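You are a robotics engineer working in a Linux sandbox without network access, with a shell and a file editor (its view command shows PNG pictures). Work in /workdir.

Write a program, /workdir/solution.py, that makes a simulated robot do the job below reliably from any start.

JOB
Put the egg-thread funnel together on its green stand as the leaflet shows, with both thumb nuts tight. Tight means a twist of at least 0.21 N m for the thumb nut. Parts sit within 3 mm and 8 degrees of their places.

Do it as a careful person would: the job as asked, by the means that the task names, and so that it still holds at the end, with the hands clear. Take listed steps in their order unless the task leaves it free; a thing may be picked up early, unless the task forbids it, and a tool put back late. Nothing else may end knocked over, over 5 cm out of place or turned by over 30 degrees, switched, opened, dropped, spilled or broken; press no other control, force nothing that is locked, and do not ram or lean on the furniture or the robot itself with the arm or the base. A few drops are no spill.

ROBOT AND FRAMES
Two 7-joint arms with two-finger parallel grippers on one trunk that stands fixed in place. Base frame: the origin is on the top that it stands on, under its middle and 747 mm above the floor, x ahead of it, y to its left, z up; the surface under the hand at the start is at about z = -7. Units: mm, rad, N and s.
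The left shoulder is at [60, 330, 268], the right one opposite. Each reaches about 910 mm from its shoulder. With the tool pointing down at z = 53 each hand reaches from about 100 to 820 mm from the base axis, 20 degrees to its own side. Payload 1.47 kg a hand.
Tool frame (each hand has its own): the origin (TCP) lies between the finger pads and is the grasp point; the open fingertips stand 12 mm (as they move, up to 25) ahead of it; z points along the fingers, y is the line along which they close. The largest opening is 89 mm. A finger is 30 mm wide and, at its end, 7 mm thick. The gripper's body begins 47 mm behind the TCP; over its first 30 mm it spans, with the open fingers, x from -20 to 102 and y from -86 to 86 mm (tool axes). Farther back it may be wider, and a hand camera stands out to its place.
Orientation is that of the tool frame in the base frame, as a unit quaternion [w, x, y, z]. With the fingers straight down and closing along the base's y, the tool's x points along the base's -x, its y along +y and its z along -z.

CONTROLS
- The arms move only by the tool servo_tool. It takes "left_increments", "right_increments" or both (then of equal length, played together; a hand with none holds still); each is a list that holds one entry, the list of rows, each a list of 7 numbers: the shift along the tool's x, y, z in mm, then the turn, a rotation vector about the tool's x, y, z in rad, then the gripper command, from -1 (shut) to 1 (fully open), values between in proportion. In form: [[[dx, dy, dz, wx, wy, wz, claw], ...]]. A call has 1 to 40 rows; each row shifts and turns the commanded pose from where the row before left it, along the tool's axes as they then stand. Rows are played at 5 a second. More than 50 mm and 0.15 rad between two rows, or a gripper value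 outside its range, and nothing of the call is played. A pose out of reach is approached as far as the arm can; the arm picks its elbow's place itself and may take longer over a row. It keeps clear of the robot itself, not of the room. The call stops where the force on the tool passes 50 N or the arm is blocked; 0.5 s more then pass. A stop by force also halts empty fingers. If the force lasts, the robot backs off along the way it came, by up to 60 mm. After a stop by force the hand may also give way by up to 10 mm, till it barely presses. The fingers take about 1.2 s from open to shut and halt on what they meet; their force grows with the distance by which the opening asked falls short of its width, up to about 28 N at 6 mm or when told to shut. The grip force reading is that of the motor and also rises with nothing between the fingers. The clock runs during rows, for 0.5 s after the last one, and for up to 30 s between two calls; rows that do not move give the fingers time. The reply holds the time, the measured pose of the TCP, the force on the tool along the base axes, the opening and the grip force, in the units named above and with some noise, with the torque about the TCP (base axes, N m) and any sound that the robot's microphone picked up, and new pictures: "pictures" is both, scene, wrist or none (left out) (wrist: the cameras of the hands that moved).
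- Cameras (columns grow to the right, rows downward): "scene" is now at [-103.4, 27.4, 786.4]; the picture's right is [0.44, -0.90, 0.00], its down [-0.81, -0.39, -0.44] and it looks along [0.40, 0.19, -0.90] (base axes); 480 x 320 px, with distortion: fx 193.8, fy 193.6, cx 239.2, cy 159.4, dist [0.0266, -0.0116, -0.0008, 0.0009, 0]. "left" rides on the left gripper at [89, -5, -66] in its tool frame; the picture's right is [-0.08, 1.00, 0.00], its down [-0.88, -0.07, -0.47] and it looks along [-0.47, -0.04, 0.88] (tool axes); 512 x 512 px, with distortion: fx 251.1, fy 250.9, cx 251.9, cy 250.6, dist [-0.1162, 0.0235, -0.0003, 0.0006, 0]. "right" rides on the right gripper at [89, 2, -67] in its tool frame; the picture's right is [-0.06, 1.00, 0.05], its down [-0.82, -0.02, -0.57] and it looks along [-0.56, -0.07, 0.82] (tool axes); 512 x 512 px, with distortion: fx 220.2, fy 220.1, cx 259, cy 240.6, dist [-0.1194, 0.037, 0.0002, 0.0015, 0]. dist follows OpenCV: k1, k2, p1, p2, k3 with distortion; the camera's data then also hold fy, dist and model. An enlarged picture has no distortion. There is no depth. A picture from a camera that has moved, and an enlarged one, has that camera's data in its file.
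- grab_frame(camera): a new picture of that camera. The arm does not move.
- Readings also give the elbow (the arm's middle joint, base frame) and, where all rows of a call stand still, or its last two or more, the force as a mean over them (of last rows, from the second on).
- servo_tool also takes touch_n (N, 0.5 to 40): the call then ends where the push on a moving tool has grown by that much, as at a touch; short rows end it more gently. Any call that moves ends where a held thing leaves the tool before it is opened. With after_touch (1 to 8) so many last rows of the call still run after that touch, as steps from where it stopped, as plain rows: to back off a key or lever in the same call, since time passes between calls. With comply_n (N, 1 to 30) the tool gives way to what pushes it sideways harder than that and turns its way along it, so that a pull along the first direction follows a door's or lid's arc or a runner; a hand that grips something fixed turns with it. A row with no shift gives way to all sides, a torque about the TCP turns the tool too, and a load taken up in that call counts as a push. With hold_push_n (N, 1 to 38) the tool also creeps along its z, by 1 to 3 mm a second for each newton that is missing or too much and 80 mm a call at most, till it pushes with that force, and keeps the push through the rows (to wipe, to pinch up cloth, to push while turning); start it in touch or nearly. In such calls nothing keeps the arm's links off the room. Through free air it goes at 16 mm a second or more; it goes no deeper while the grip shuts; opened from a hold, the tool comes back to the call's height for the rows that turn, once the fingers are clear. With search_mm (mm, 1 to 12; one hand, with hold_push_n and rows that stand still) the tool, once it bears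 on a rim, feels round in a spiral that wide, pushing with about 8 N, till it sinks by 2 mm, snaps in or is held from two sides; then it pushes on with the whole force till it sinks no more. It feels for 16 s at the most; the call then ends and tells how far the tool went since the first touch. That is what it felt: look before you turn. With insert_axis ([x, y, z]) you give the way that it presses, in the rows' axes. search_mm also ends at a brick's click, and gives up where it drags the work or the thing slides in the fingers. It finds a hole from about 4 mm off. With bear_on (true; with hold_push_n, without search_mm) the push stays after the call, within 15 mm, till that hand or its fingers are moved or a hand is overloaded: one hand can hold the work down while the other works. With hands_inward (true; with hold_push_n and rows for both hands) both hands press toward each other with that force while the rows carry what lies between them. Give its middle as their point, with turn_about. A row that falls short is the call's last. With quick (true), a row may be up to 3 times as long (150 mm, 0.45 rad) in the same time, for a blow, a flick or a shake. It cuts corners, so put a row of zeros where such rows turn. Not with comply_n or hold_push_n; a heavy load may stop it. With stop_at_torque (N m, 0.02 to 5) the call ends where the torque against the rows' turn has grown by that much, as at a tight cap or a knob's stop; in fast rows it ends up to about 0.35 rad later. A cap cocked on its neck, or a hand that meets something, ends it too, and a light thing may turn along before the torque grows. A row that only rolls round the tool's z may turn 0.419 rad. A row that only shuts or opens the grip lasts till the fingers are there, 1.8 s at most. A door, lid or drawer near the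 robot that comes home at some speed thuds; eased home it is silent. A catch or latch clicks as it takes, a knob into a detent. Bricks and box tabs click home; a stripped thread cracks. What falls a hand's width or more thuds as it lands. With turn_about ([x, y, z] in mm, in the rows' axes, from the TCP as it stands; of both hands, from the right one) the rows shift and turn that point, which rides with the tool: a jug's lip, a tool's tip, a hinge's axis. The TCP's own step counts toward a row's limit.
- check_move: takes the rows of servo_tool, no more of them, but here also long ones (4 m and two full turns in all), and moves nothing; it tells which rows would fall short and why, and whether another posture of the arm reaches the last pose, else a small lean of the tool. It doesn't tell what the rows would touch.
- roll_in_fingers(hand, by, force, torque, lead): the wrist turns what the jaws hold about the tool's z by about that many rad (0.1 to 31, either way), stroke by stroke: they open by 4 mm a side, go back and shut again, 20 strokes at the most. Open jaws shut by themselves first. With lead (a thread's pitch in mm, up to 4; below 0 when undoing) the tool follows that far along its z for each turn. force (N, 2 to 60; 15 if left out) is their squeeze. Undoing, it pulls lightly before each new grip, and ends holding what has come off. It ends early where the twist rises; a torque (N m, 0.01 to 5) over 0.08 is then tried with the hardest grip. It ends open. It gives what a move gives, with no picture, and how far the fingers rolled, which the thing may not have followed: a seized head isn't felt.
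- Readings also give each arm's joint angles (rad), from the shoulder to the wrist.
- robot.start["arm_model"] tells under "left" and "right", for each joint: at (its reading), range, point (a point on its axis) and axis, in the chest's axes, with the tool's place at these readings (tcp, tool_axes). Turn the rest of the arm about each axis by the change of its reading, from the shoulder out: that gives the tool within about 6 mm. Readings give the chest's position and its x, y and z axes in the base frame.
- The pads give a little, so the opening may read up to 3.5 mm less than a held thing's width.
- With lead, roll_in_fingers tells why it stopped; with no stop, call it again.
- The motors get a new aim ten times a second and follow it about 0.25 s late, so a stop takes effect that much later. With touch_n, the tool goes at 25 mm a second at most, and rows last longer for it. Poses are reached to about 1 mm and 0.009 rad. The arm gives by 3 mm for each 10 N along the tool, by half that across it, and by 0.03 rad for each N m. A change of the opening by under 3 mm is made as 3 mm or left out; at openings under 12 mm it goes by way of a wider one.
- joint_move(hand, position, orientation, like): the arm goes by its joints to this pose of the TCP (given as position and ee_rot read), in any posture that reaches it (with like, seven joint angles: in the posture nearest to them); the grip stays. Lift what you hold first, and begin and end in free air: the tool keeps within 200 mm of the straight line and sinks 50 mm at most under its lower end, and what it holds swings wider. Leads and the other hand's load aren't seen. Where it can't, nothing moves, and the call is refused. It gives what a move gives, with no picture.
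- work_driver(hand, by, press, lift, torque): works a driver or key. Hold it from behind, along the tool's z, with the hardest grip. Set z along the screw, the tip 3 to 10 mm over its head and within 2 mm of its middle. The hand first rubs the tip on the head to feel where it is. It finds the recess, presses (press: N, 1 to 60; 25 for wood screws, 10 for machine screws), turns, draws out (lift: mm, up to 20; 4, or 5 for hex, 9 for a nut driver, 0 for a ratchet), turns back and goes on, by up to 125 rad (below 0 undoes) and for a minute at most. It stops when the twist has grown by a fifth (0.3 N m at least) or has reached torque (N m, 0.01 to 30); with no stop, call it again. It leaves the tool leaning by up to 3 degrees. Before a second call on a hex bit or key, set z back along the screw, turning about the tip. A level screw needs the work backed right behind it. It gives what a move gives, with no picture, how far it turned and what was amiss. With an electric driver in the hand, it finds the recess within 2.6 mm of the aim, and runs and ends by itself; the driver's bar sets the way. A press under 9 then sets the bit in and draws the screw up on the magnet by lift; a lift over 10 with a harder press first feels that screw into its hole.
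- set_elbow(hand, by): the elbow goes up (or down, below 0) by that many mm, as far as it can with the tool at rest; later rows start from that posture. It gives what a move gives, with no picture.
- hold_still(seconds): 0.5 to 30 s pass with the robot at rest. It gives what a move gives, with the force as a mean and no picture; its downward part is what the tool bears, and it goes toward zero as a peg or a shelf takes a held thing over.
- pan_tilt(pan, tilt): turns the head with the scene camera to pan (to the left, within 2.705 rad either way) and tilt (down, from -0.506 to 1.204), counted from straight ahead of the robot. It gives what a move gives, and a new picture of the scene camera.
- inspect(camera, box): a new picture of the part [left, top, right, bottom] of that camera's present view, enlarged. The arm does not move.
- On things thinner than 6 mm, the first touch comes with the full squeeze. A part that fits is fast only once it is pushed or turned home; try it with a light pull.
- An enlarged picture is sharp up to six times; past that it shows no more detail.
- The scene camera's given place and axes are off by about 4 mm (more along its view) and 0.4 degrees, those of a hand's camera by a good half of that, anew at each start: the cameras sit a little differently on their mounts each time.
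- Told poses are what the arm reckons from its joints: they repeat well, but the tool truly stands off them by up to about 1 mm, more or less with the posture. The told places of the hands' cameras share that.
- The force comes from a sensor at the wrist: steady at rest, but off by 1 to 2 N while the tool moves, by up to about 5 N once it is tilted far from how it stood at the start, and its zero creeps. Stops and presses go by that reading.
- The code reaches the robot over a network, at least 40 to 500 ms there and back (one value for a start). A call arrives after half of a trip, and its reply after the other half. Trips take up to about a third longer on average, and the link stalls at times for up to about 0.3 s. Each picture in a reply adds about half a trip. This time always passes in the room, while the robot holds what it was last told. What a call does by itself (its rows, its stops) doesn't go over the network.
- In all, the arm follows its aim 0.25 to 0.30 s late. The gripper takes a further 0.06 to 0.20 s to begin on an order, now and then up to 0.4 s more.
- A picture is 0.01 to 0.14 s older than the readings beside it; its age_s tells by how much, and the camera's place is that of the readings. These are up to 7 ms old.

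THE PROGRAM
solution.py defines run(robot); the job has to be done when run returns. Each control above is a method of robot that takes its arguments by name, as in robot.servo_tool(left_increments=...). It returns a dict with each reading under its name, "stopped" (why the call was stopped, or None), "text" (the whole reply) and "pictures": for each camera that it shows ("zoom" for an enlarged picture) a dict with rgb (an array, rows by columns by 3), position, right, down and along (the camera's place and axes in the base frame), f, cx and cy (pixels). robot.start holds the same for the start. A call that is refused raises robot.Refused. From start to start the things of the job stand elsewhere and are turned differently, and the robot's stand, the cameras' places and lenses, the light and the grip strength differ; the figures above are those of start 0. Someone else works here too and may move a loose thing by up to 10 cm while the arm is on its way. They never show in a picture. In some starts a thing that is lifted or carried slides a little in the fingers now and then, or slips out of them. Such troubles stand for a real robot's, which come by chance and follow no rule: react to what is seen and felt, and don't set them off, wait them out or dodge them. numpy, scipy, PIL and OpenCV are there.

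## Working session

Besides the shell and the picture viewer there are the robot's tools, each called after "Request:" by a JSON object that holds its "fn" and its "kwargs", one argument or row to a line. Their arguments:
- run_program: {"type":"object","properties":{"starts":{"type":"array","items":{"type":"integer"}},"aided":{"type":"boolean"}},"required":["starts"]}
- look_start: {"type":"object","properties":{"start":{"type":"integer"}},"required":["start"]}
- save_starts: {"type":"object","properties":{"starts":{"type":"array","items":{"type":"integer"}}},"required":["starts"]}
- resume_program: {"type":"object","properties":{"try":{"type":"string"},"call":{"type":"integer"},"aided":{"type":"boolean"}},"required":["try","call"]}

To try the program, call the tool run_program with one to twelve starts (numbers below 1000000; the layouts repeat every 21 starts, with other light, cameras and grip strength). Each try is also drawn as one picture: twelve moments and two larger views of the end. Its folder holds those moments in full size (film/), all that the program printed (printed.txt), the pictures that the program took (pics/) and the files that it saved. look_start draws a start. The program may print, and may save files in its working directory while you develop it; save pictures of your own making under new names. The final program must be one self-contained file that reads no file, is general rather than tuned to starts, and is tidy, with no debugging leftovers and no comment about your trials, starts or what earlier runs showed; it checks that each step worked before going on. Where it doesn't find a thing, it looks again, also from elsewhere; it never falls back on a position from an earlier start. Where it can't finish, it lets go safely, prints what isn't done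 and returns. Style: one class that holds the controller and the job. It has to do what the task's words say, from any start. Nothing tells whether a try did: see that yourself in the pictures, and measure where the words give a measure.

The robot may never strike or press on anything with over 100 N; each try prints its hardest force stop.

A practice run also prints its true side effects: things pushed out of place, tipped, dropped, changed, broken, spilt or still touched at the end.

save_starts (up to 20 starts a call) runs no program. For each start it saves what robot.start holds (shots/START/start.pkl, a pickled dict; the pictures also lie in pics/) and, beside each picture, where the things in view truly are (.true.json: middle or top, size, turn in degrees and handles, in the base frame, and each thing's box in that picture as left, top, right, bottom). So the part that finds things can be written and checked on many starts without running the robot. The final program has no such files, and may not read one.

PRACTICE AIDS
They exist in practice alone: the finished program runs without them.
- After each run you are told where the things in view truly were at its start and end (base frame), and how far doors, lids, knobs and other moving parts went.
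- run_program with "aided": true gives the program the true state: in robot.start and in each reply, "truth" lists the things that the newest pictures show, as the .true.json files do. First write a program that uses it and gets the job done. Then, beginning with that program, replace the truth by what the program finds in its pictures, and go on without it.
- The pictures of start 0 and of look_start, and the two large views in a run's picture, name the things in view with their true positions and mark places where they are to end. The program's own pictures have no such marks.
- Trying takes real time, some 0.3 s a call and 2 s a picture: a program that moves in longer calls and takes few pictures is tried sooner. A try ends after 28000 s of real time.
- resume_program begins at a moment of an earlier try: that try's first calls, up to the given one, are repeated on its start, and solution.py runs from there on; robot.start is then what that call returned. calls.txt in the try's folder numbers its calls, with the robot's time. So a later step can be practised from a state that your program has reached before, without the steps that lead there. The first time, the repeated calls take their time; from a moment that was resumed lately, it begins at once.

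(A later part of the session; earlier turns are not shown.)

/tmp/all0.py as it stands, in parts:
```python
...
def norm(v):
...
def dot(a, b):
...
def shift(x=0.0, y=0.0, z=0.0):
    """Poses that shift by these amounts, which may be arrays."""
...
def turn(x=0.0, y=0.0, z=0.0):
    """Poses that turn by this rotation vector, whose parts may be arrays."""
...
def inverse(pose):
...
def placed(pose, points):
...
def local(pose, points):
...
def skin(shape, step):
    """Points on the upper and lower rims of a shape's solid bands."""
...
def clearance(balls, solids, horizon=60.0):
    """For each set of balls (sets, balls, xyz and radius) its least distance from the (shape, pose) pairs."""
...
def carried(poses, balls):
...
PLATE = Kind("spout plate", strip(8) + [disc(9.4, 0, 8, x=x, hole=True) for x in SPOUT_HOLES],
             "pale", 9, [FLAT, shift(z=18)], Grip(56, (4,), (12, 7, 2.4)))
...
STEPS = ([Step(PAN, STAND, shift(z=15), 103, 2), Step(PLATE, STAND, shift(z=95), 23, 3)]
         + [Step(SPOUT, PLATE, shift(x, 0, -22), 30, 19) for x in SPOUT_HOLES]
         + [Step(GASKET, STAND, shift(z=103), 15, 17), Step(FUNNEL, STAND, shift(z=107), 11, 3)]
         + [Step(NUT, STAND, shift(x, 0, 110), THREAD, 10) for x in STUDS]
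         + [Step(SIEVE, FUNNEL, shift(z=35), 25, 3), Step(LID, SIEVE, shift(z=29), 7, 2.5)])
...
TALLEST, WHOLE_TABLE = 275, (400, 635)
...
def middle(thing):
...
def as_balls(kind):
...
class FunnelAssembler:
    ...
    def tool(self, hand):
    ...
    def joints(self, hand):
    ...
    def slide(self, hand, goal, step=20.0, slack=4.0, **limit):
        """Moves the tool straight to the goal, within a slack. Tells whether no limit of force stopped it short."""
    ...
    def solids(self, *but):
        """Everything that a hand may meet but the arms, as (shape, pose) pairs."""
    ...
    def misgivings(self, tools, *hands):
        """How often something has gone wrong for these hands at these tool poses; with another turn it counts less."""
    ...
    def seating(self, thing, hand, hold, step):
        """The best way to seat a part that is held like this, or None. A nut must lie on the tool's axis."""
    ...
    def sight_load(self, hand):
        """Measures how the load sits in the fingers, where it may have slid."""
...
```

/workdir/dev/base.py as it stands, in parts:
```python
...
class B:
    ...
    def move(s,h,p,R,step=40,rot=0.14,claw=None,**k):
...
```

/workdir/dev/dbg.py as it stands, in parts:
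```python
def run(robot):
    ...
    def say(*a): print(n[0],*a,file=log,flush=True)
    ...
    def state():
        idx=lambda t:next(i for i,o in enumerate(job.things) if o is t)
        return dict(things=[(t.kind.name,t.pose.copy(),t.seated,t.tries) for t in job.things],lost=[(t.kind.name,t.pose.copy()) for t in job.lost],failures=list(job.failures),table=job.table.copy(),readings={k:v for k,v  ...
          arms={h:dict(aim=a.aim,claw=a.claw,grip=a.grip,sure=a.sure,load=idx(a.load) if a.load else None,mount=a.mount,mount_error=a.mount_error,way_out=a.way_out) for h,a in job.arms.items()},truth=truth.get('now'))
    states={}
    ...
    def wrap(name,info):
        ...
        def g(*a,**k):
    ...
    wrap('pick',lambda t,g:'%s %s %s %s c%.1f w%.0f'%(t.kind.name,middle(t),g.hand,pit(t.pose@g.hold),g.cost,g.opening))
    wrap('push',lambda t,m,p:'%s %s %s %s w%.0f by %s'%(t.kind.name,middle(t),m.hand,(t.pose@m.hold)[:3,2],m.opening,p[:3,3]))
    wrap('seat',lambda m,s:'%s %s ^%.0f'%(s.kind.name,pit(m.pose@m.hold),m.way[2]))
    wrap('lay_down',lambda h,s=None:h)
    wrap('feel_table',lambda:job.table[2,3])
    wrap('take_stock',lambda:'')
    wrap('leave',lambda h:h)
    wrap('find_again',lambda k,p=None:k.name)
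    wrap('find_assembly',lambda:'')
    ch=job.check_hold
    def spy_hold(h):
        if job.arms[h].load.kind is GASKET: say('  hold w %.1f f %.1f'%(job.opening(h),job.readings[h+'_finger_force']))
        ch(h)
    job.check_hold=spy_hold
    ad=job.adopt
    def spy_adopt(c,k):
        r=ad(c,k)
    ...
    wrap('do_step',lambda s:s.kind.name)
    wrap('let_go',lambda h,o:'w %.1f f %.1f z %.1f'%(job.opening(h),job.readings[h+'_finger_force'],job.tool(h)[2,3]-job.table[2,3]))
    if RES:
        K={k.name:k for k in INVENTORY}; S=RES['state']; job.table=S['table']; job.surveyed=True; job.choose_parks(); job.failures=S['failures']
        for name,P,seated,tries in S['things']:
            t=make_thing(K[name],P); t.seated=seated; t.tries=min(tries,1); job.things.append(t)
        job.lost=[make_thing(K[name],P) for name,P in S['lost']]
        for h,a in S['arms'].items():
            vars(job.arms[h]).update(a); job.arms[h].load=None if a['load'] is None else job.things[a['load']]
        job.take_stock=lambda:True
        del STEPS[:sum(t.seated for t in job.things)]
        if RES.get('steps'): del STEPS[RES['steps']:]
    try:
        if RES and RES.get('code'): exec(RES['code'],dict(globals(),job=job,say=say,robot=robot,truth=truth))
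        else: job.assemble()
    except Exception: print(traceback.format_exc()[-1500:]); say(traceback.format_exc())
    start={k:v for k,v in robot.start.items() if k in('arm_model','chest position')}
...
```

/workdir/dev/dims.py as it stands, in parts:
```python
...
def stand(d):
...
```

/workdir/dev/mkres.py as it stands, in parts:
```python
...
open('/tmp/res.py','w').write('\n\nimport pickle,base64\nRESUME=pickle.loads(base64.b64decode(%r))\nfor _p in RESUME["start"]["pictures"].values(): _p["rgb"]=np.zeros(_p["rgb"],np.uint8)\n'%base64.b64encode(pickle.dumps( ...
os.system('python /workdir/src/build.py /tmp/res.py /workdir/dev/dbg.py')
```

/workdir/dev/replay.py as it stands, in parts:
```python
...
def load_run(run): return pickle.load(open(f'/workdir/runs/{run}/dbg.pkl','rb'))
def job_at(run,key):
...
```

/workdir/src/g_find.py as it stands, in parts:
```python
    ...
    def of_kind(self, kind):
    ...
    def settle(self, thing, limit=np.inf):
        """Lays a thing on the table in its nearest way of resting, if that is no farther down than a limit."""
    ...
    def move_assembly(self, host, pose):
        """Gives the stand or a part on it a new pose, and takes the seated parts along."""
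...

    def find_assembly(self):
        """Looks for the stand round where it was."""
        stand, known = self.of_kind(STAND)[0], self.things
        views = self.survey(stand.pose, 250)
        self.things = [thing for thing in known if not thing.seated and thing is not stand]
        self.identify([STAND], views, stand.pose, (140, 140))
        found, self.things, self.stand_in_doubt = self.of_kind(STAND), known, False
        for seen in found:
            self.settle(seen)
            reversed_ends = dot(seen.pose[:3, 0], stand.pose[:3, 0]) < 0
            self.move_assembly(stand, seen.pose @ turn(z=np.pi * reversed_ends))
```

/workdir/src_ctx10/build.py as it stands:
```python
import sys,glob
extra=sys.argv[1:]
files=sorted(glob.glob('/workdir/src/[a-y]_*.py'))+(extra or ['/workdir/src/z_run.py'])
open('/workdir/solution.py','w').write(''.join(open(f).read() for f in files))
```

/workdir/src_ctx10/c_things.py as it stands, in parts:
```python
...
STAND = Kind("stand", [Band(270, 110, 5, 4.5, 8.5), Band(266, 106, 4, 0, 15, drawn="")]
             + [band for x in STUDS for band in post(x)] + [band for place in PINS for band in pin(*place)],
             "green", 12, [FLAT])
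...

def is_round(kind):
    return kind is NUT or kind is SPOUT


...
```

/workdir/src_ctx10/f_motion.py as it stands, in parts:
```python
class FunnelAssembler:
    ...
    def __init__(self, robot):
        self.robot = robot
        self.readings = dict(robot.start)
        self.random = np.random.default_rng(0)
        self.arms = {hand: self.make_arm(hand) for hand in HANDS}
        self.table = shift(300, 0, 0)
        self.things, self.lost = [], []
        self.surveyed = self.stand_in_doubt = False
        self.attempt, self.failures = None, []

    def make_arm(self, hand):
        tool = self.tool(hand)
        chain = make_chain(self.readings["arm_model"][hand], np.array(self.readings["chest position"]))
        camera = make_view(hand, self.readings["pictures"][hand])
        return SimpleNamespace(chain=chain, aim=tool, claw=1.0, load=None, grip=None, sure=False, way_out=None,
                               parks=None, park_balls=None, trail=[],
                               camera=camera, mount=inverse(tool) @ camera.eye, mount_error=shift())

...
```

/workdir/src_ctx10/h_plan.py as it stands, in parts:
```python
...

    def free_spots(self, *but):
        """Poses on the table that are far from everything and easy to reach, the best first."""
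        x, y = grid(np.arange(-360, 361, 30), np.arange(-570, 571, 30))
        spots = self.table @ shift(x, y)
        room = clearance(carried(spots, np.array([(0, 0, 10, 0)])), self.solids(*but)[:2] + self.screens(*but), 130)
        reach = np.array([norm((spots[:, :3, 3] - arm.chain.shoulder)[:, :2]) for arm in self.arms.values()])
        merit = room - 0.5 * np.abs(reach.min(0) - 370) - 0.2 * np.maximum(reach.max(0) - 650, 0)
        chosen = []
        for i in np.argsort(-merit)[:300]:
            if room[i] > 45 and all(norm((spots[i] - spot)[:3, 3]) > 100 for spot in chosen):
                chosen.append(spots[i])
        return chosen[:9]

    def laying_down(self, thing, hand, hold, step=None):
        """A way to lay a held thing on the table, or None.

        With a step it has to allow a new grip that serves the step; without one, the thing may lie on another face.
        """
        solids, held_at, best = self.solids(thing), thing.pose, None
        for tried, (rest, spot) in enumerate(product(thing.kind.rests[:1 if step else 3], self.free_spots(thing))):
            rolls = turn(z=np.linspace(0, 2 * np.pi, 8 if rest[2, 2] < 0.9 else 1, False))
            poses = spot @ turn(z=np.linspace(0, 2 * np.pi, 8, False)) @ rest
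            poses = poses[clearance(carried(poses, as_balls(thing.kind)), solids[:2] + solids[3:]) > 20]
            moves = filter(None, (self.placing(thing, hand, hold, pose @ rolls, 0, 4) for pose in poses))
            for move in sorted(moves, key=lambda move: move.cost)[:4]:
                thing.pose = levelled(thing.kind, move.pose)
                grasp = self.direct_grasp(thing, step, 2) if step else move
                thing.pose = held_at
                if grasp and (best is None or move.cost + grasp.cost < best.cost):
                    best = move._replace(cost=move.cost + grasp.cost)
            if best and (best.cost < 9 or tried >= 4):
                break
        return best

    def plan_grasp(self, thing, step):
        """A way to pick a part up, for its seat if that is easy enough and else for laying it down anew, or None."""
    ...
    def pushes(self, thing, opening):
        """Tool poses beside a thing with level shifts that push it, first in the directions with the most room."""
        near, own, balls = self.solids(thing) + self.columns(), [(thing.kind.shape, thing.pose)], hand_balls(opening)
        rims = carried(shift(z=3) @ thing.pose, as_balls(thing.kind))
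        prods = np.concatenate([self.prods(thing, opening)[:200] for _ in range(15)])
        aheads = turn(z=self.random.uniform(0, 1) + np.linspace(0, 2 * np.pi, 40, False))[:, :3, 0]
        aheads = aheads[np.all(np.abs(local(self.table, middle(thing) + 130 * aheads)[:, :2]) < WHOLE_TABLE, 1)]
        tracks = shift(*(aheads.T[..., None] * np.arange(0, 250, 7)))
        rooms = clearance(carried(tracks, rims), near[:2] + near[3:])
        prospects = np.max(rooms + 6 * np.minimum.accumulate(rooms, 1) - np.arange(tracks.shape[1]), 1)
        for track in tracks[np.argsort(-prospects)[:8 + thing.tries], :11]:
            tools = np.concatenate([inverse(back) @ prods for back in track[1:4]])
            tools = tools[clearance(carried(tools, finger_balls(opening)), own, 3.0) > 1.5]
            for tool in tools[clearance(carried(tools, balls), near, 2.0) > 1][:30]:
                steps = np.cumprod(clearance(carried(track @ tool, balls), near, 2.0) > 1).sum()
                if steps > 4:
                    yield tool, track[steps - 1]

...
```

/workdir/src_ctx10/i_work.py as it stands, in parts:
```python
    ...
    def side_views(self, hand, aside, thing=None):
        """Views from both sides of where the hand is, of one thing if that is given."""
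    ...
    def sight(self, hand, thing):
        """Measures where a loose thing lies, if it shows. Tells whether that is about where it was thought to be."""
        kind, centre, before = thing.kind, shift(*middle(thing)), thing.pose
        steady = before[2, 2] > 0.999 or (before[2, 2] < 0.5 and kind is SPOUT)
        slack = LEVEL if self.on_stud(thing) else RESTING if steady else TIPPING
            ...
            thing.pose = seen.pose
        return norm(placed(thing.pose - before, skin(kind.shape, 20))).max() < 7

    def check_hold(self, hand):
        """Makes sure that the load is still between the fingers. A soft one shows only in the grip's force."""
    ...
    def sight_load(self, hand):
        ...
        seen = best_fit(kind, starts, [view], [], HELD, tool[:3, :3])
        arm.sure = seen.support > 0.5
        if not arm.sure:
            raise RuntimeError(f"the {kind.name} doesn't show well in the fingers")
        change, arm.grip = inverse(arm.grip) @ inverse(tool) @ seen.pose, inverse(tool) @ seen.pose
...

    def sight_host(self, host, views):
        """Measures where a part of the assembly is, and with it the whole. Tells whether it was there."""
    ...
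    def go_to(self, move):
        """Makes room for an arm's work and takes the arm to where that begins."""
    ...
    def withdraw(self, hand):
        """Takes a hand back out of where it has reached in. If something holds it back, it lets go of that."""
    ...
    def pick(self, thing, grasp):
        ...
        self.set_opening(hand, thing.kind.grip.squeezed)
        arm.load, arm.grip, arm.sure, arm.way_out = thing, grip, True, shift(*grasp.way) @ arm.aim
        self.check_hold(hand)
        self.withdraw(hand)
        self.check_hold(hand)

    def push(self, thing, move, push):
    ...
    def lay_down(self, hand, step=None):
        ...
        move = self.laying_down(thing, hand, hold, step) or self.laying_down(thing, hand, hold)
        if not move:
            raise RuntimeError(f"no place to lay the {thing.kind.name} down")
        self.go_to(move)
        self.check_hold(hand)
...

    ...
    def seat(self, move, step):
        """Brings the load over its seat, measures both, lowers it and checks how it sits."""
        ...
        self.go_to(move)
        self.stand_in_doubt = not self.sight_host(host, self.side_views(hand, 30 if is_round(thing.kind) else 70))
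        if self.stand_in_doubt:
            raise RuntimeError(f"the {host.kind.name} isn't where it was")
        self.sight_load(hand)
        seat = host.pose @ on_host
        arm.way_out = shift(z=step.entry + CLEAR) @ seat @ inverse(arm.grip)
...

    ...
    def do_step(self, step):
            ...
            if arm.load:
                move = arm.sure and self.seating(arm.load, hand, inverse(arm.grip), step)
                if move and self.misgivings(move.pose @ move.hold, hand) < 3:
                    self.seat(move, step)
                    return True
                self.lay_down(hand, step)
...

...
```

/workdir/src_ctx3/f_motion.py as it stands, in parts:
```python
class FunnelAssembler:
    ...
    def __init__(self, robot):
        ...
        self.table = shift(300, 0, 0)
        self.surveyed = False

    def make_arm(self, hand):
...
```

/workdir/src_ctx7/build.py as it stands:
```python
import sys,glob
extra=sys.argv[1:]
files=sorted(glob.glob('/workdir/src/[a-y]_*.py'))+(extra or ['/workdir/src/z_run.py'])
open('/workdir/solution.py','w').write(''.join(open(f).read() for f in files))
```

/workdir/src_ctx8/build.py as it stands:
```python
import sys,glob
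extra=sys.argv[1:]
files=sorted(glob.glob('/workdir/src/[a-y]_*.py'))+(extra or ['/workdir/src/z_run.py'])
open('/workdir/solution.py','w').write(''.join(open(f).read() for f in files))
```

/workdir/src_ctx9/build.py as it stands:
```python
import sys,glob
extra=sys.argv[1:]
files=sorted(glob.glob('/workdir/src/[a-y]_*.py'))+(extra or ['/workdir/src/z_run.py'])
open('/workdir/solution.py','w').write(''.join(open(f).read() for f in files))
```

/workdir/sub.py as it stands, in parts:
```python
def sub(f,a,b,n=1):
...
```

Request:
{"fn": "resume_program", "kwargs": {
  "try": "056_start348",
  "call": 134,
  "aided": true
}}

```text
start 348: the program ran to its end; ended at 265 s after 12 calls; force stops 0; side effects: fios plate is still touched; picture: runs/057_start348/film.png
truly, at the start (base frame, mm): drip pan middle [270.0, -391.0, 8.0], turned 161.0 degrees; spout plate middle [139.0, 476.0, 17.0], turned 99.0 degrees; gasket middle [229.0, 482.0, 15.0], turned -84.0 degrees; copper funnel middle [385.0, 396.0, 25.0], turned -104.0 degrees; brass spout middle [68.0, -156.0, 0.0], turned -61.0 degrees; brass spout middle [347.0, 184.0, 0.0], turned -144.0 degrees; brass spout middle [343.0, 70.0, 0.0], turned 167.0 degrees; brass spout middle [129.0, 81.0, 0.0], turned 71.0 degrees; brass spout middle [91.0, -66.0, 0.0], turned -58.0 degrees; yolk sieve middle [362.0, -164.0, 13.0], turned -9.0 degrees; funnel lid middle [433.0, -18.0, 11.0], turned 40.0 degrees; thumb nut middle [556.0, -93.0, 5.0], turned -81.0 degrees; thumb nut middle [383.0, -308.0, 5.0], turned -32.0 degrees; leaflet middle [607.0, 222.0, 127.0], turned -87.0 degrees; funnel stand middle [227.0, 144.0, 54.0], turned -84.0 degrees; spout rack middle [220.0, -124.0, 21.0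], turned -84.0 degrees
truly, at the end (base frame, mm): drip pan middle [226.0, 143.0, 22.0], turned -84.0 degrees; spout plate middle [233.0, 130.0, 158.0], turned -81.0 degrees; gasket middle [229.0, 482.0, 15.0], turned -84.0 degrees; copper funnel middle [385.0, 396.0, 25.0], turned -104.0 degrees; brass spout middle [68.0, -156.0, 0.0], turned -61.0 degrees; brass spout middle [347.0, 184.0, 0.0], turned -144.0 degrees; brass spout middle [343.0, 70.0, 0.0], turned 167.0 degrees; brass spout middle [129.0, 81.0, 0.0], turned 71.0 degrees; brass spout middle [91.0, -66.0, 0.0], turned -58.0 degrees; yolk sieve middle [362.0, -164.0, 13.0], turned -9.0 degrees; funnel lid middle [433.0, -18.0, 11.0], turned 40.0 degrees; thumb nut middle [556.0, -93.0, 5.0], turned -81.0 degrees; thumb nut middle [383.0, -308.0, 5.0], turned -32.0 degrees; funnel stand middle [227.0, 144.0, 54.0], turned -84.0 degrees; spout rack middle [220.0, -124.0, 21.0], turned -84.0 degrees; leaflet middle [607.0, 222.0, 127.0], turned -87.0 degrees
calls 144 clock 264.8
```

```bash
cd /workdir && cut -c1-150 runs/057_start348/log.txt; cat runs/057_start348/calls.txt | tail -14; ls runs/057_start348/pics runs/057_start348/film
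```

```text
135   fit sight_load spout plate sup 0.80 moved [ 0.2 -0.3 -0.4] [15.1  1.2  0.1] err [ 0.3 -0.5 -0. ] tilt 15.5/16
135 peek the spout plate has slid in the fingers
136   REFUSED joint_move it found no way there; nothing moved
138   fit sight_load spout plate sup 0.79 moved [-0.   0.1  0.1] [ 0.  -0.4 -0.4] err [-0.2 -0.6  0.1] tilt 52.6/53
138   REFUSED joint_move it found no way there; nothing moved
140   fit sight_load spout plate sup 0.84 moved [-0.3  0.2  0.1] [ 0. -0.  0.] err [-0.9  0.1  0.2] tilt 65.5/65
142   fit sight_load spout plate sup 0.85 moved [ 0.3 -0.3 -0.6] [ 0.  -0.  -0.1] err [-0.5  0.  -0.3] tilt 71.2/71
144   fit sight_load spout plate sup 0.78 moved [-0.5 -0.2  0.2] [-0.   0.  -0.1] err [-0.1 -0.2  0.4] tilt 19.9/20
131 245.9 s servo_tool
132 247.8 s servo_tool
133 249.6 s servo_tool
134 253.6 s servo_tool
135 253.8 s grab_frame
136 255.9 s pan_tilt
137 257.6 s joint_move
138 257.7 s grab_frame
139 259.4 s joint_move
140 259.6 s grab_frame
141 261.6 s joint_move
142 261.7 s grab_frame
143 264.8 s joint_move
144 264.9 s grab_frame
runs/057_start348/film:
00_0s.png
01_18s.png
02_30s.png
03_50s.png
04_96s.png
05_108s.png
06_130s.png
07_147s.png
08_174s.png
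09_208s.png
10_234s.png
11_265s.png

runs/057_start348/pics:
163_left.json
163_left.png
164_scene.json
164_scene.png
167_left.json
167_left.png
170_left.json
170_left.png
172_left.json
172_left.png
174_left.json
174_left.png
```

View /workdir/runs/057_start348/film.png

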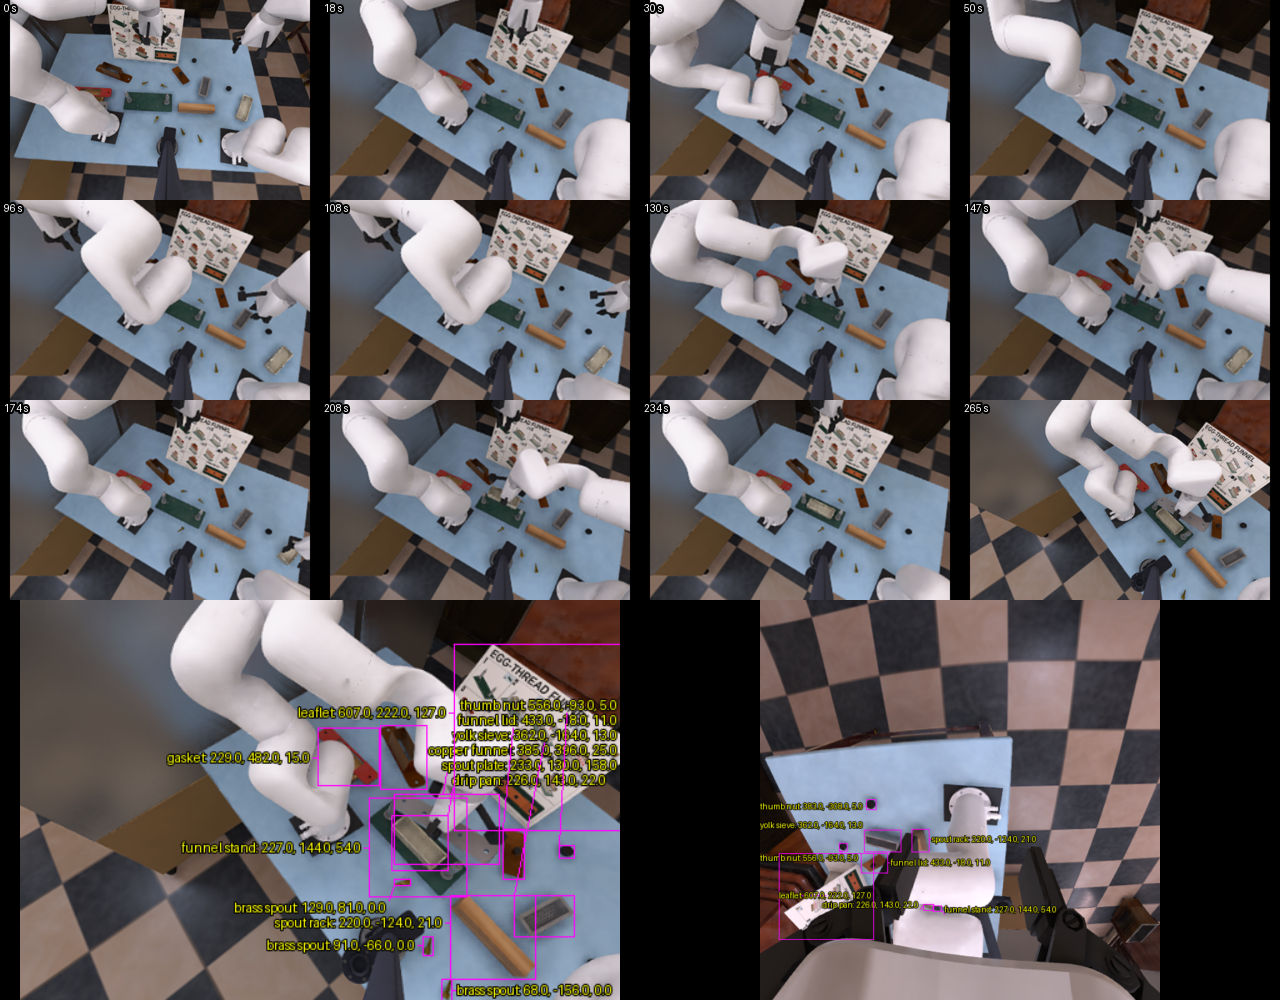

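```bash
cd /workdir/runs/057_start348/pics && ls ../../056_start348/pics | grep png | sed -n 28,45p | tr '\n' ' '; python - <<'E'
from PIL import Image
import glob
W=Image.new('RGB',(1536,1152))
fs=sorted(glob.glob('../../056_start348/pics/15*_left.png'))
print(fs)
for i,n in enumerate(fs[-2:]+['163_left.png']):
    W.paste(Image.open(n),(i*512,0))
W.paste(Image.open('164_scene.png').resize((960,640),Image.LANCZOS),(0,512))
W.save('/tmp/m.png')
E
```

```text
112_right.png 115_right.png 118_zoom.png 120_zoom.png 124_right.png 126_right.png 136_right.png 138_right.png 144_right.png 145_right.png 154_left.png 156_left.png 171_left.png 174_left.png 177_left.png 180_left.png 182_left.png 187_right.png ['../../056_start348/pics/154_left.png', '../../056_start348/pics/156_left.png']
```

View /tmp/m.png

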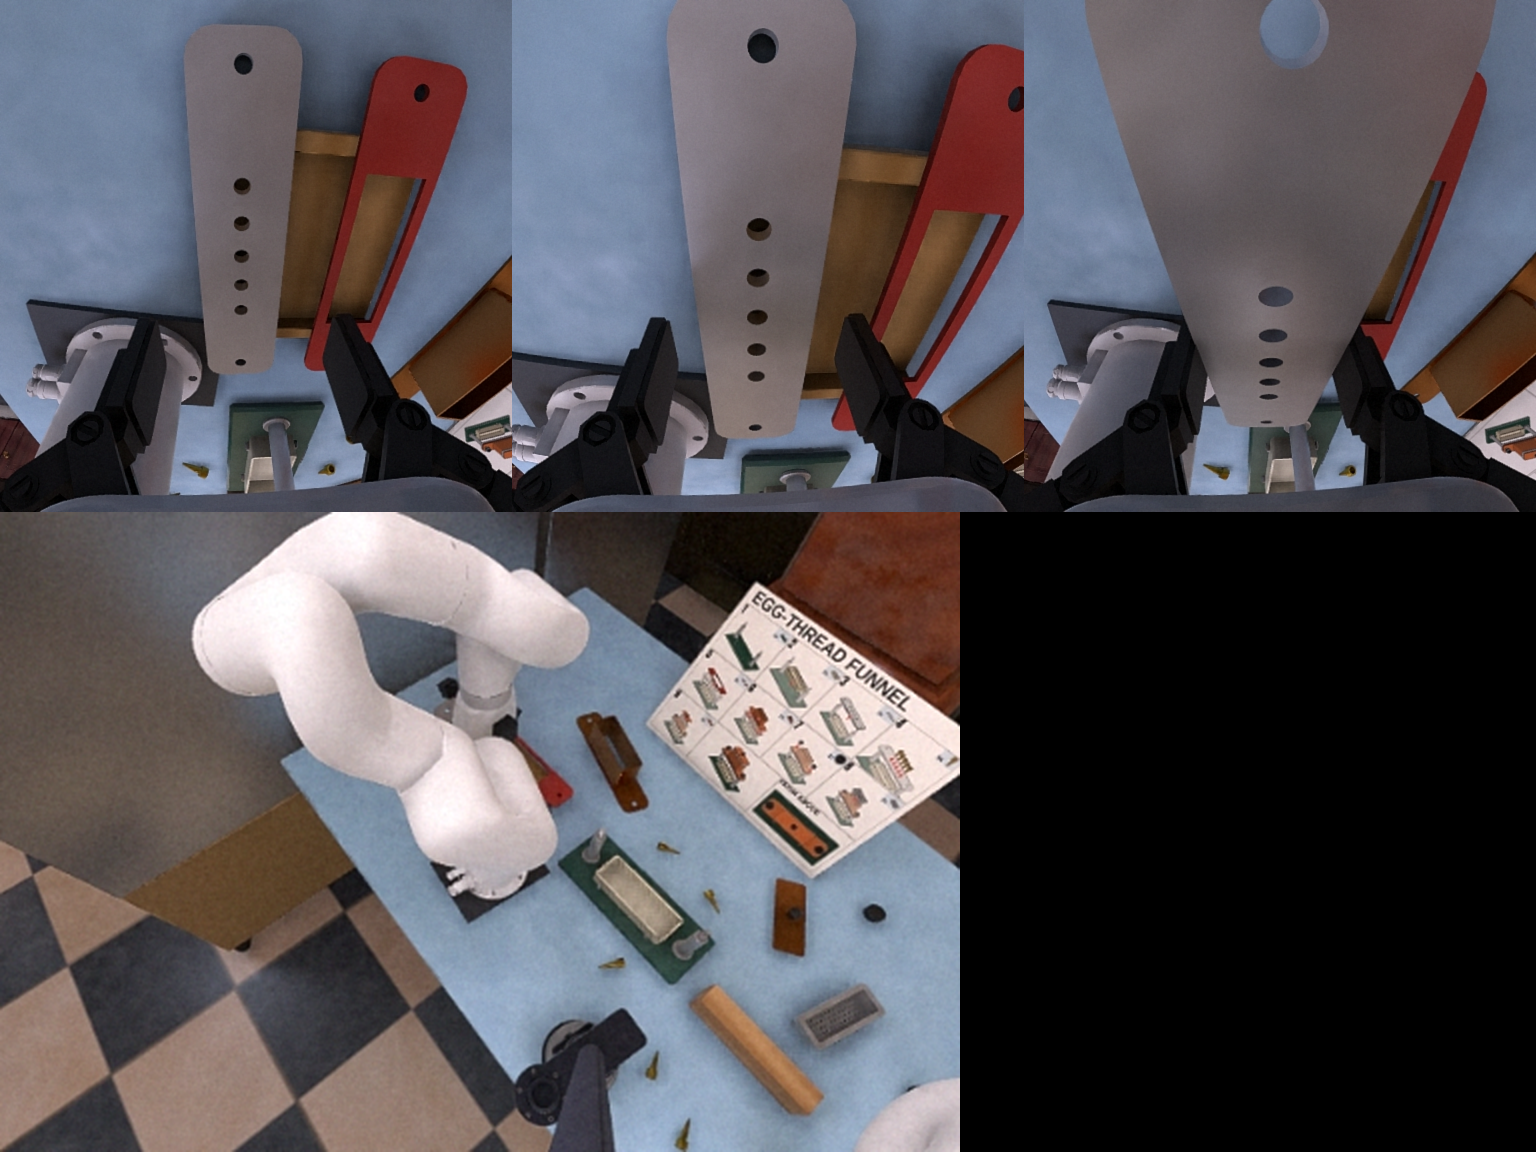

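```bash
cd /workdir && cat > dev/x_tilt.py <<'E'
def peek():
    try: job.sight_load('left')
    except RuntimeError as e: say('peek',e)
a=job.arms['left']; a.aim=job.tool('left')
peek()
for i in range(9):
    job.slide('left',shift(z=10)@a.aim,5)
    say(job.tool('left')[:3,3],job.readings['left_ft_force'],job.readings['left_wrist_torque'],job.joints('left'))
    peek()
E
python dev/mkres.py 056_start348 134 dev/x_tilt.py
```

```text
(134, 'do_step')
```

Request:
{"fn": "resume_program", "kwargs": {
  "try": "056_start348",
  "call": 133,
  "aided": true
}}

```text
start 348: the program ran to its end; ended at 262 s after 19 calls; force stops 0; side effects: fios plate is still touched; picture: runs/058_start348/film.png
truly, at the start (base frame, mm): drip pan middle [270.0, -391.0, 8.0], turned 161.0 degrees; spout plate middle [139.0, 476.0, 17.0], turned 99.0 degrees; gasket middle [229.0, 482.0, 15.0], turned -84.0 degrees; copper funnel middle [385.0, 396.0, 25.0], turned -104.0 degrees; brass spout middle [68.0, -156.0, 0.0], turned -61.0 degrees; brass spout middle [347.0, 184.0, 0.0], turned -144.0 degrees; brass spout middle [343.0, 70.0, 0.0], turned 167.0 degrees; brass spout middle [129.0, 81.0, 0.0], turned 71.0 degrees; brass spout middle [91.0, -66.0, 0.0], turned -58.0 degrees; yolk sieve middle [362.0, -164.0, 13.0], turned -9.0 degrees; funnel lid middle [433.0, -18.0, 11.0], turned 40.0 degrees; thumb nut middle [556.0, -93.0, 5.0], turned -81.0 degrees; thumb nut middle [383.0, -308.0, 5.0], turned -32.0 degrees; leaflet middle [607.0, 222.0, 127.0], turned -87.0 degrees; funnel stand middle [227.0, 144.0, 54.0], turned -84.0 degrees; spout rack middle [220.0, -124.0, 21.0], turned -84.0 degrees
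truly, at the end (base frame, mm): drip pan middle [226.0, 143.0, 22.0], turned -84.0 degrees; spout plate middle [140.0, 476.0, 106.0], turned 99.0 degrees; gasket middle [229.0, 482.0, 15.0], turned -84.0 degrees; copper funnel middle [385.0, 396.0, 25.0], turned -104.0 degrees; brass spout middle [68.0, -156.0, 0.0], turned -61.0 degrees; brass spout middle [347.0, 184.0, 0.0], turned -144.0 degrees; brass spout middle [343.0, 70.0, 0.0], turned 167.0 degrees; brass spout middle [129.0, 81.0, 0.0], turned 71.0 degrees; brass spout middle [91.0, -66.0, 0.0], turned -58.0 degrees; yolk sieve middle [362.0, -164.0, 13.0], turned -9.0 degrees; funnel lid middle [433.0, -18.0, 11.0], turned 40.0 degrees; thumb nut middle [556.0, -93.0, 5.0], turned -81.0 degrees; thumb nut middle [383.0, -308.0, 5.0], turned -32.0 degrees; plate rest middle [185.0, 477.0, 4.0], turned -84.0 degrees; funnel stand middle [227.0, 144.0, 54.0], turned -84.0 degrees
calls 153 clock 261.7
```

```bash
cd /workdir && cut -c1-150 runs/058_start348/log.txt
```

```text
135   fit sight_load spout plate sup 0.88 moved [-0.2  0.3 -0.1] [ 0.  -0.  -0.1] err [-0.3 -0.2 -0.1] tilt 0.1/0
136 [139.  475.2  36.9] [-0.2, -0.4, -2.8] [0.05, -0.01, 0.03] [ 0.4 -0.4 -1.2  2.9  2.3 -0.6 -1.4]
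137   fit sight_load spout plate sup 0.88 moved [ 0.1 -0.1  0.3] [-0.1 -0.2  0. ] err [-0.1 -0.6  0.5] tilt 0.2/0
138 [139.1 475.5  46. ] [-0.8, -1.2, -5.4] [0.33, -0.05, -0.04] [ 0.4 -0.5 -1.1  2.9  2.3 -0.6 -1.4]
139   fit sight_load spout plate sup 0.84 moved [ 0.3 -0.  -0.4] [ 2.3  0.1 -0. ] err [ 0.3 -0.2  0.2] tilt 2.6/3
140 [139.7 476.1  56.1] [2.4, -0.3, -6.2] [0.39, -0.12, 0.3] [ 0.3 -0.5 -1.1  2.9  2.3 -0.7 -1.4]
141   fit sight_load spout plate sup 0.83 moved [ 0.1 -0.2  0.2] [4.8 0.4 0. ] err [-0.   0.1  0.5] tilt 7.6/8
141 peek the spout plate has slid in the fingers
142 [140.1 476.7  66.5] [1.5, 2.4, -4.1] [0.24, -0.09, 0.18] [ 0.3 -0.6 -1.   2.9  2.4 -0.7 -1.4]
143   fit sight_load spout plate sup 0.81 moved [ 0.3 -0.5  0.1] [3.5 0.2 0. ] err [ 0.7  0.2 -0. ] tilt 10.9/11
144 [140.  476.6  76.1] [2.4, 0.9, -4.1] [0.23, -0.08, 0.28] [ 0.3 -0.6 -1.   2.9  2.4 -0.8 -1.4]
145   fit sight_load spout plate sup 0.81 moved [-0.5  0.  -0.3] [ 1.  -0.   0.1] err [ 0.1 -0.9  0.3] tilt 11.8/12
146 [139.9 476.1  85.7] [3.2, 0.6, -4.7] [0.28, -0.14, 0.39] [ 0.3 -0.6 -1.   2.9  2.4 -0.8 -1.4]
147   fit sight_load spout plate sup 0.79 moved [-0.   0.6  0.7] [ 0.9 -0.1 -0. ] err [-0.   0.2  0.6] tilt 12.8/13
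148 [139.4 476.   96.1] [2.7, 1.3, -4.0] [0.28, -0.16, 0.34] [ 0.2 -0.7 -0.9  2.8  2.4 -0.9 -1.5]
149   fit sight_load spout plate sup 0.79 moved [ 0.2 -0.1 -0.7] [ 0.8 -0.1 -0. ] err [-0.3 -0.   0.3] tilt 13.6/14
150 [139.8 476.3 106.3] [2.4, 1.2, -4.1] [0.23, -0.09, 0.27] [ 0.2 -0.7 -0.9  2.8  2.4 -0.9 -1.5]
151   fit sight_load spout plate sup 0.81 moved [-0.  -0.4  0. ] [ 0.5 -0.1 -0.1] err [ 0.  -0.1  0.5] tilt 13.9/14
152 [140.  475.7 115.9] [2.5, 1.2, -4.2] [0.24, -0.16, 0.33] [ 0.2 -0.7 -0.9  2.8  2.5 -1.  -1.5]
153   fit sight_load spout plate sup 0.83 moved [-0.1  0.4 -0.1] [ 0.3 -0.   0. ] err [ 0.1 -0.4  0.1] tilt 14.2/14
```

```bash
cd /workdir && python - <<'E'
from sub import sub
sub('src/f_motion.py','        self.surveyed = self.stand_in_doubt = False\n','        self.surveyed = False\n')
sub('src/f_motion.py','grip=None, sure=False, way_out=None,','grip=None, chances=0, way_out=None,')
sub('src/g_find.py','''        """Looks for the stand round where it was."""''','''        """Makes sure from afar that the stand is where it was."""''')
sub('src/g_find.py','''        found, self.things, self.stand_in_doubt = self.of_kind(STAND), known, False
        for seen in found:
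            self.settle(seen)
            reversed_ends = dot(seen.pose[:3, 0], stand.pose[:3, 0]) < 0
            self.move_assembly(stand, seen.pose @ turn(z=np.pi * reversed_ends))
''','''        found, self.things = self.of_kind(STAND), known
        if not found:
            raise RuntimeError("the stand wasn't found")
        self.settle(found[0])
        pose = found[0].pose @ turn(z=np.pi * (dot(found[0].pose[:3, 0], stand.pose[:3, 0]) < 0))
        if displacement(stand, pose) > 5:
            self.move_assembly(stand, pose)
            raise RuntimeError("the stand has moved")
''')
sub('src/c_things.py','''def is_round(kind):''','''def displacement(thing, pose):
    """How far the points of a thing are at most from where they would be in another pose."""
    return norm(placed(thing.pose - pose, skin(thing.kind.shape, 20))).max()


def is_round(kind):''')
sub('src/i_work.py','return norm(placed(thing.pose - before, skin(kind.shape, 20))).max() < 7','return displacement(thing, before) < 7')
sub('src/i_work.py','''        arm.sure = seen.support > 0.5
        if not arm.sure:
            raise''','''        if seen.support < 0.5:
            arm.chances = 0
            raise''')
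sub('src/i_work.py','''        arm.load, arm.grip, arm.sure, arm.way_out = thing, grip, True, shift(*grasp.way) @ arm.aim
        self.check_hold(hand)
        self.withdraw(hand)
        self.check_hold(hand)
''','''        arm.load, arm.grip, arm.chances, arm.way_out = thing, grip, 4, shift(*grasp.way) @ arm.aim
        self.check_hold(hand)
        self.withdraw(hand)
        self.check_hold(hand)
        if not is_round(thing.kind):
            self.sight_load(hand)
''')
sub('src/i_work.py','''        self.stand_in_doubt = not self.sight_host(host, self.side_views(hand, 30 if is_round(thing.kind) else 70))
        if self.stand_in_doubt:
            raise RuntimeError(f"the {host.kind.name} isn't where it was")
        self.sight_load(hand)
''','''        if not self.sight_host(host, self.side_views(hand, 30 if is_round(thing.kind) else 70)):
            self.sight_load(hand)
            self.check_stand()
            self.go_to(move)
        self.sight_load(hand)
''')
sub('src/g_find.py','def find_assembly(self):','def check_stand(self):')
sub('src/i_work.py','''        if self.stand_in_doubt:
            self.find_assembly()
''','')
sub('src/i_work.py','''                move = arm.sure and self.seating(arm.load, hand, inverse(arm.grip), step)
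                if move and self.misgivings(move.pose @ move.hold, hand) < 3:
                    self.seat(move, step)
''','''                move = arm.chances and self.seating(arm.load, hand, inverse(arm.grip), step)
                if move:
                    arm.chances -= 1
                    self.seat(move, step)
''')
sub('dev/dbg.py','sure=a.sure','chances=a.chances')
sub('dev/dbg.py',"wrap('find_assembly'","wrap('check_stand'")
sub('dev/dbg.py',"vars(job.arms[h]).update(a);","vars(job.arms[h]).update(dict(chances=4),**a);")
E
grep -n "sure\b" src/*.py | grep -v '"""'; grep -h "ERROR" runs/0[45]*/log.txt | cut -d' ' -f4- | cut -c1-70| sort | uniq -c | sort -rn | head -40
```

```text
     10 ERROR the spout plate was pushed out to make room for a grip
      7 ERROR no free way for the left arm
      6 ERROR the spout isn't in the fingers
      6 ERROR the right hand fell short
      5 ERROR the spout has slid in the fingers
      5 ERROR the left hand fell short
      5 ERROR the drip pan has slid in the fingers
      4 ERROR the thumb nut isn't where it was
      4 ERROR the thumb nut isn't in the fingers
      4 ERROR the stand isn't where it was
      4 ERROR the left arm was stopped: stopped (left hand): the held thing le
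      4 ERROR the left arm refuses its way
      4 ERROR the gasket isn't in the fingers
      3 ERROR the thumb nut didn't take the thread
      3 ERROR the spout plate has slid in the fingers
      3 ERROR the spout isn't where it was
      3 ERROR the left hand was stopped: stopped in row 3 (left hand): the hel
      3 ERROR the funnel isn't in the fingers
      2 ERROR the thumb nut has slid in the fingers
      2 ERROR the thumb nut didn't get tight
      2 ERROR the spout plate isn't in the fingers
      2 ERROR the sieve has slid in the fingers
      2 ERROR the right arm was stopped: stopped (right hand): the held thing 
      2 ERROR the left hand was stopped: stopped in row 5 (left hand): the hel
      2 ERROR the left hand was stopped: stopped in row 1 (left hand): the hel
      2 ERROR the gasket isn't where it was
      2 ERROR the gasket has slid in the fingers
      2 ERROR the funnel isn't where it was
      2 ERROR the funnel has slid in the fingers
      2 ERROR the drip pan isn't where it was
      2 ERROR the drip pan isn't in the fingers
      1 ERROR the thumb nut stopped 10 mm above its seat
      1 ERROR the spout was pushed out to make room for a grip
      1 ERROR the sieve isn't where it was
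      1 ERROR the sieve isn't in the fingers
      1 ERROR the right hand was stopped: stopped in row 5 (right hand): the h
      1 ERROR the right hand was stopped: stopped in row 15 (right hand): the 
      1 ERROR the lid isn't in the fingers
      1 ERROR the left hand was stopped: stopped in row 8 (left hand): the hel
      1 ERROR the left hand was stopped: stopped in row 6 (left hand): the hel
```

```bash
cd /workdir && export OMP_NUM_THREADS=1 OPENBLAS_NUM_THREADS=1; grep -c "plate was pushed" runs/0[45]*/log.txt | grep -v ':0'; python - <<'E'
from sub import sub
sub('src/h_plan.py','''            poses = poses[clearance(carried(poses, as_balls(thing.kind)), solids[:2] + solids[3:]) > 20]
''','''            rims = carried(poses, as_balls(thing.kind))
            poses = poses[(clearance(rims, solids[:2] + solids[3:]) > 20) & self.over_table(rims[..., :3]).all(1)]
''')
sub('src/h_plan.py','aheads[np.all(np.abs(local(self.table, middle(thing) + 130 * aheads)[:, :2]) < WHOLE_TABLE, 1)]','aheads[self.over_table(middle(thing) + 130 * aheads)]')
sub('src/h_plan.py','''    def free_spots(self''','''    def over_table(self, points):
        return np.all(np.abs(local(self.table, points)[..., :2]) < WHOLE_TABLE, -1)

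    def free_spots(self''')
E
cat > dev/t13.py <<'E'
exec(open('/workdir/dev/replay.py').read())
seen=set()
for r in sorted(glob.glob('runs/0[2-5]*/dbg.pkl'))[::-1]:
    run=r[5:-8]; L=int(run.split('start')[1].split('_')[0])%21
    if L in seen: continue
    D=load_run(run)
    for key,S in D['states'].items():
        if key[1]=='seat' and L not in seen:
            for h,a in S['arms'].items():
                if a['load'] is not None and S['things'][a['load']][0]=='spout plate':
                    seen.add(L); job=job_at(run,key); arm=job.arms[h]; t=time.time()
                    m=job.laying_down(arm.load,h,inverse(arm.grip),STEPS[1])
                    print(L,run,h,m and (m.pose[:3,3],round(m.cost,1)),'%.0fs'%(time.time()-t),flush=True)
E
timeout 570 python dev/t13.py
```

```text
runs/050_start322/log.txt:10
12 056_start348 left None 0s
11 050_start326 left (array([ 406.11, -110.78,   -5.59]), np.float64(5.7)) 0s
9 050_start324 left None 0s
8 050_start323 left None 0s
7 050_start322 left (array([ 320.05, -292.96,   -4.83]), np.float64(6.8)) 0s
4 050_start319 left None 0s
2 050_start317 left None 0s
1 050_start316 left None 0s
0 050_start315 left None 0s
15 044_start225 left None 0s
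14 044_start224 left None 0s
6 044_start216 right None 0s
5 044_start215 left None 0s
18 041_start18 left None 0s
10 041_start10 right None 0s
3 034_start3 left None 0s
16 034_start16 left None 0s
13 034_start13 left None 0s
19 027_start19 left None 0s
17 027_start17 left None 0s
```

```bash
cd /workdir && export OMP_NUM_THREADS=1 OPENBLAS_NUM_THREADS=1; sed -i 's/^seen=set()/seen=set(); FunnelAssembler.over_table=(lambda s,p:p[...,0]<1e9) if len(sys.argv)>1 else FunnelAssembler.over_table/' dev/t13.py; timeout 570 python dev/t13.py x; grep -n "plate" runs/050_start322/log.txt | grep -v "fit\|do_step" | cut -c1-140 | head -30
```

```text
12 056_start348 left None 0s
11 050_start326 left (array([ 452.53, -256.54,   -5.59]), np.float64(7.8)) 1s
9 050_start324 left None 0s
8 050_start323 left None 0s
7 050_start322 left (array([ 320.05, -292.96,   -4.83]), np.float64(6.7)) 1s
4 050_start319 left None 0s
2 050_start317 left None 0s
1 050_start316 left None 0s
0 050_start315 left None 0s
15 044_start225 left None 0s
14 044_start224 left None 0s
6 044_start216 right None 0s
5 044_start215 left None 0s
18 041_start18 left None 0s
10 041_start10 right None 0s
3 034_start3 left None 0s
16 034_start16 left None 0s
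13 034_start13 left None 0s
19 027_start19 left None 0s
17 027_start17 left None 0s
29:154 pick spout plate [100.  531.8  17.2] left p0 c7.9 w72 t 278
33:167 seat spout plate p0 ^0 t 299
38:174   ERROR the spout plate isn't in the fingers
40:174 find_again spout plate t 311
44:187 push spout plate [340.5 239.6  -0.8] left [-0.1  0.2 -1. ] w0 by [ 68.8 -12.7   0. ] t 334
46:194   ERROR the spout plate was pushed out to make room for a grip
48:195 find_again spout plate t 357
52:206 push spout plate [346.7 228.7  -0.8] left [-0.4 -0.2 -0.9] w0 by [39.5 14.4  0. ] t 378
54:214   ERROR the spout plate was pushed out to make room for a grip
56:215 find_again spout plate t 401
59:226 pick spout plate [351.6 241.4  -0.8] left p0 c8.4 w64 t 421
62:234   ERROR the fingers met something at the spout plate
64:235 push spout plate [350.9 241.6  -0.7] left [-0.  -0.4 -0.9] w0 by [33.4 61.5  0. ] t 436
66:245   ERROR the spout plate was pushed out to make room for a grip
68:246 find_again spout plate t 468
72:260 push spout plate [368.5 270.8  -0.8] left [-0.1 -0.1 -1. ] w0 by [-4.5 69.9  0. ] t 494
74:268   ERROR the spout plate was pushed out to make room for a grip
76:269 find_again spout plate t 520
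80:281 push spout plate [375.9 288.9  -0.8] left [-0.4  0.5 -0.7] w0 by [-9.1 69.4  0. ] t 544
82:289   ERROR the spout plate was pushed out to make room for a grip
84:290 find_again spout plate t 572
88:300 push spout plate [387.8 302.9  -0.8] left [ 0.1 -0.2 -1. ] w0 by [-46.3  52.5   0. ] t 590
90:308   ERROR the spout plate was pushed out to make room for a grip
92:309 find_again spout plate t 618
96:321 push spout plate [378.  301.5  -0.8] left [-0.1  0.  -1. ] w0 by [-10.8  69.2   0. ] t 642
98:328   ERROR the spout plate was pushed out to make room for a grip
100:329 find_again spout plate t 665
104:342 push spout plate [387.1 311.6  -0.8] left [ 0.4  0.2 -0.9] w0 by [-45.   53.6   0. ] t 689
106:351   ERROR the spout plate was pushed out to make room for a grip
108:352 find_again spout plate t 719
```

```bash
cd /workdir && export OMP_NUM_THREADS=1 OPENBLAS_NUM_THREADS=1; python - <<'E'
from sub import sub
sub('src/h_plan.py','''        solids, held_at, best = self.solids(thing), thing.pose, None
''','''        solids, held_at, drop, best = self.solids(thing), thing.pose, 4 if is_round(thing.kind) else 11, None
''')
sub('src/h_plan.py','pose @ rolls, 0, 4)','pose @ rolls, 0, drop)')
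E
timeout 400 python dev/t13.py; cat > dev/t14.py <<'E'
exec(open('/workdir/dev/replay.py').read())
run='050_start322'
for key in load_run(run)['states']:
    if key[1]=='push':
        job=job_at(run,key); p=job.of_kind(PLATE)[0]; g=job.plan_grasp(p,STEPS[1]); print(key,g and g.cost)
E
timeout 170 python dev/t14.py
```

```text
12 056_start348 left (array([ 14.75, 630.14,  -5.25]), np.float64(3.7)) 1s
11 050_start326 left (array([ 406.11, -110.78,   -5.59]), np.float64(5.7)) 0s
9 050_start324 left (array([ 85.78, 702.73,  -4.45]), np.float64(3.6)) 1s
8 050_start323 left (array([251.2 , 654.9 ,  -7.67]), np.float64(4.2)) 0s
7 050_start322 left (array([ 320.05, -292.96,   -4.83]), np.float64(6.8)) 0s
4 050_start319 left (array([ 459.85, -170.98,   -2.15]), np.float64(7.3)) 1s
2 050_start317 left None 0s
1 050_start316 left (array([128.1 , 628.51,  -4.37]), np.float64(3.6)) 0s
0 050_start315 left (array([426.13, 269.78,  -6.78]), np.float64(4.8)) 0s
15 044_start225 left (array([412.94, 375.42,  -9.07]), np.float64(3.6)) 1s
14 044_start224 left (array([-167.97,  614.64,   -2.4 ]), np.float64(8.6)) 1s
6 044_start216 right (array([436.96,  69.9 ,  -5.35]), np.float64(4.9)) 1s
5 044_start215 left (array([ 403.16, -206.55,   -8.85]), np.float64(7.3)) 1s
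18 041_start18 left (array([137.66, 679.79,  -0.97]), np.float64(3.9)) 0s
10 041_start10 right (array([420.04, 232.54,  -9.67]), np.float64(6.7)) 1s
3 034_start3 left (array([ 492.68, -187.96,   -5.07]), np.float64(7.3)) 1s
16 034_start16 left (array([ 494.28, -154.59,   -2.49]), np.float64(6.9)) 0s
13 034_start13 left (array([164.2 , 676.69,  -4.77]), np.float64(3.0)) 1s
19 027_start19 left (array([ 410.  , -230.  ,   -6.98]), np.float64(7.2)) 1s
17 027_start17 left (array([ 419.56, -264.11,   -6.13]), np.float64(8.1)) 0s
(187, 'push') None
(206, 'push') None
(235, 'push') None
(260, 'push') 4.12795982451236
(281, 'push') 3.978725618520901
(300, 'push') 3.8979746486064677
(321, 'push') 3.950467721018348
(342, 'push') 3.8981874547107043
(365, 'push') None
(388, 'push') None
```

```bash
cd /workdir && python - <<'E'
from sub import sub
sub('src/i_work.py','''        if not move:
            raise RuntimeError(f"no place''','''        if not move:
            arm.chances = 1
            raise RuntimeError(f"no place''')
E
python src/build.py dev/dbg.py
```

```text
(no output)
```

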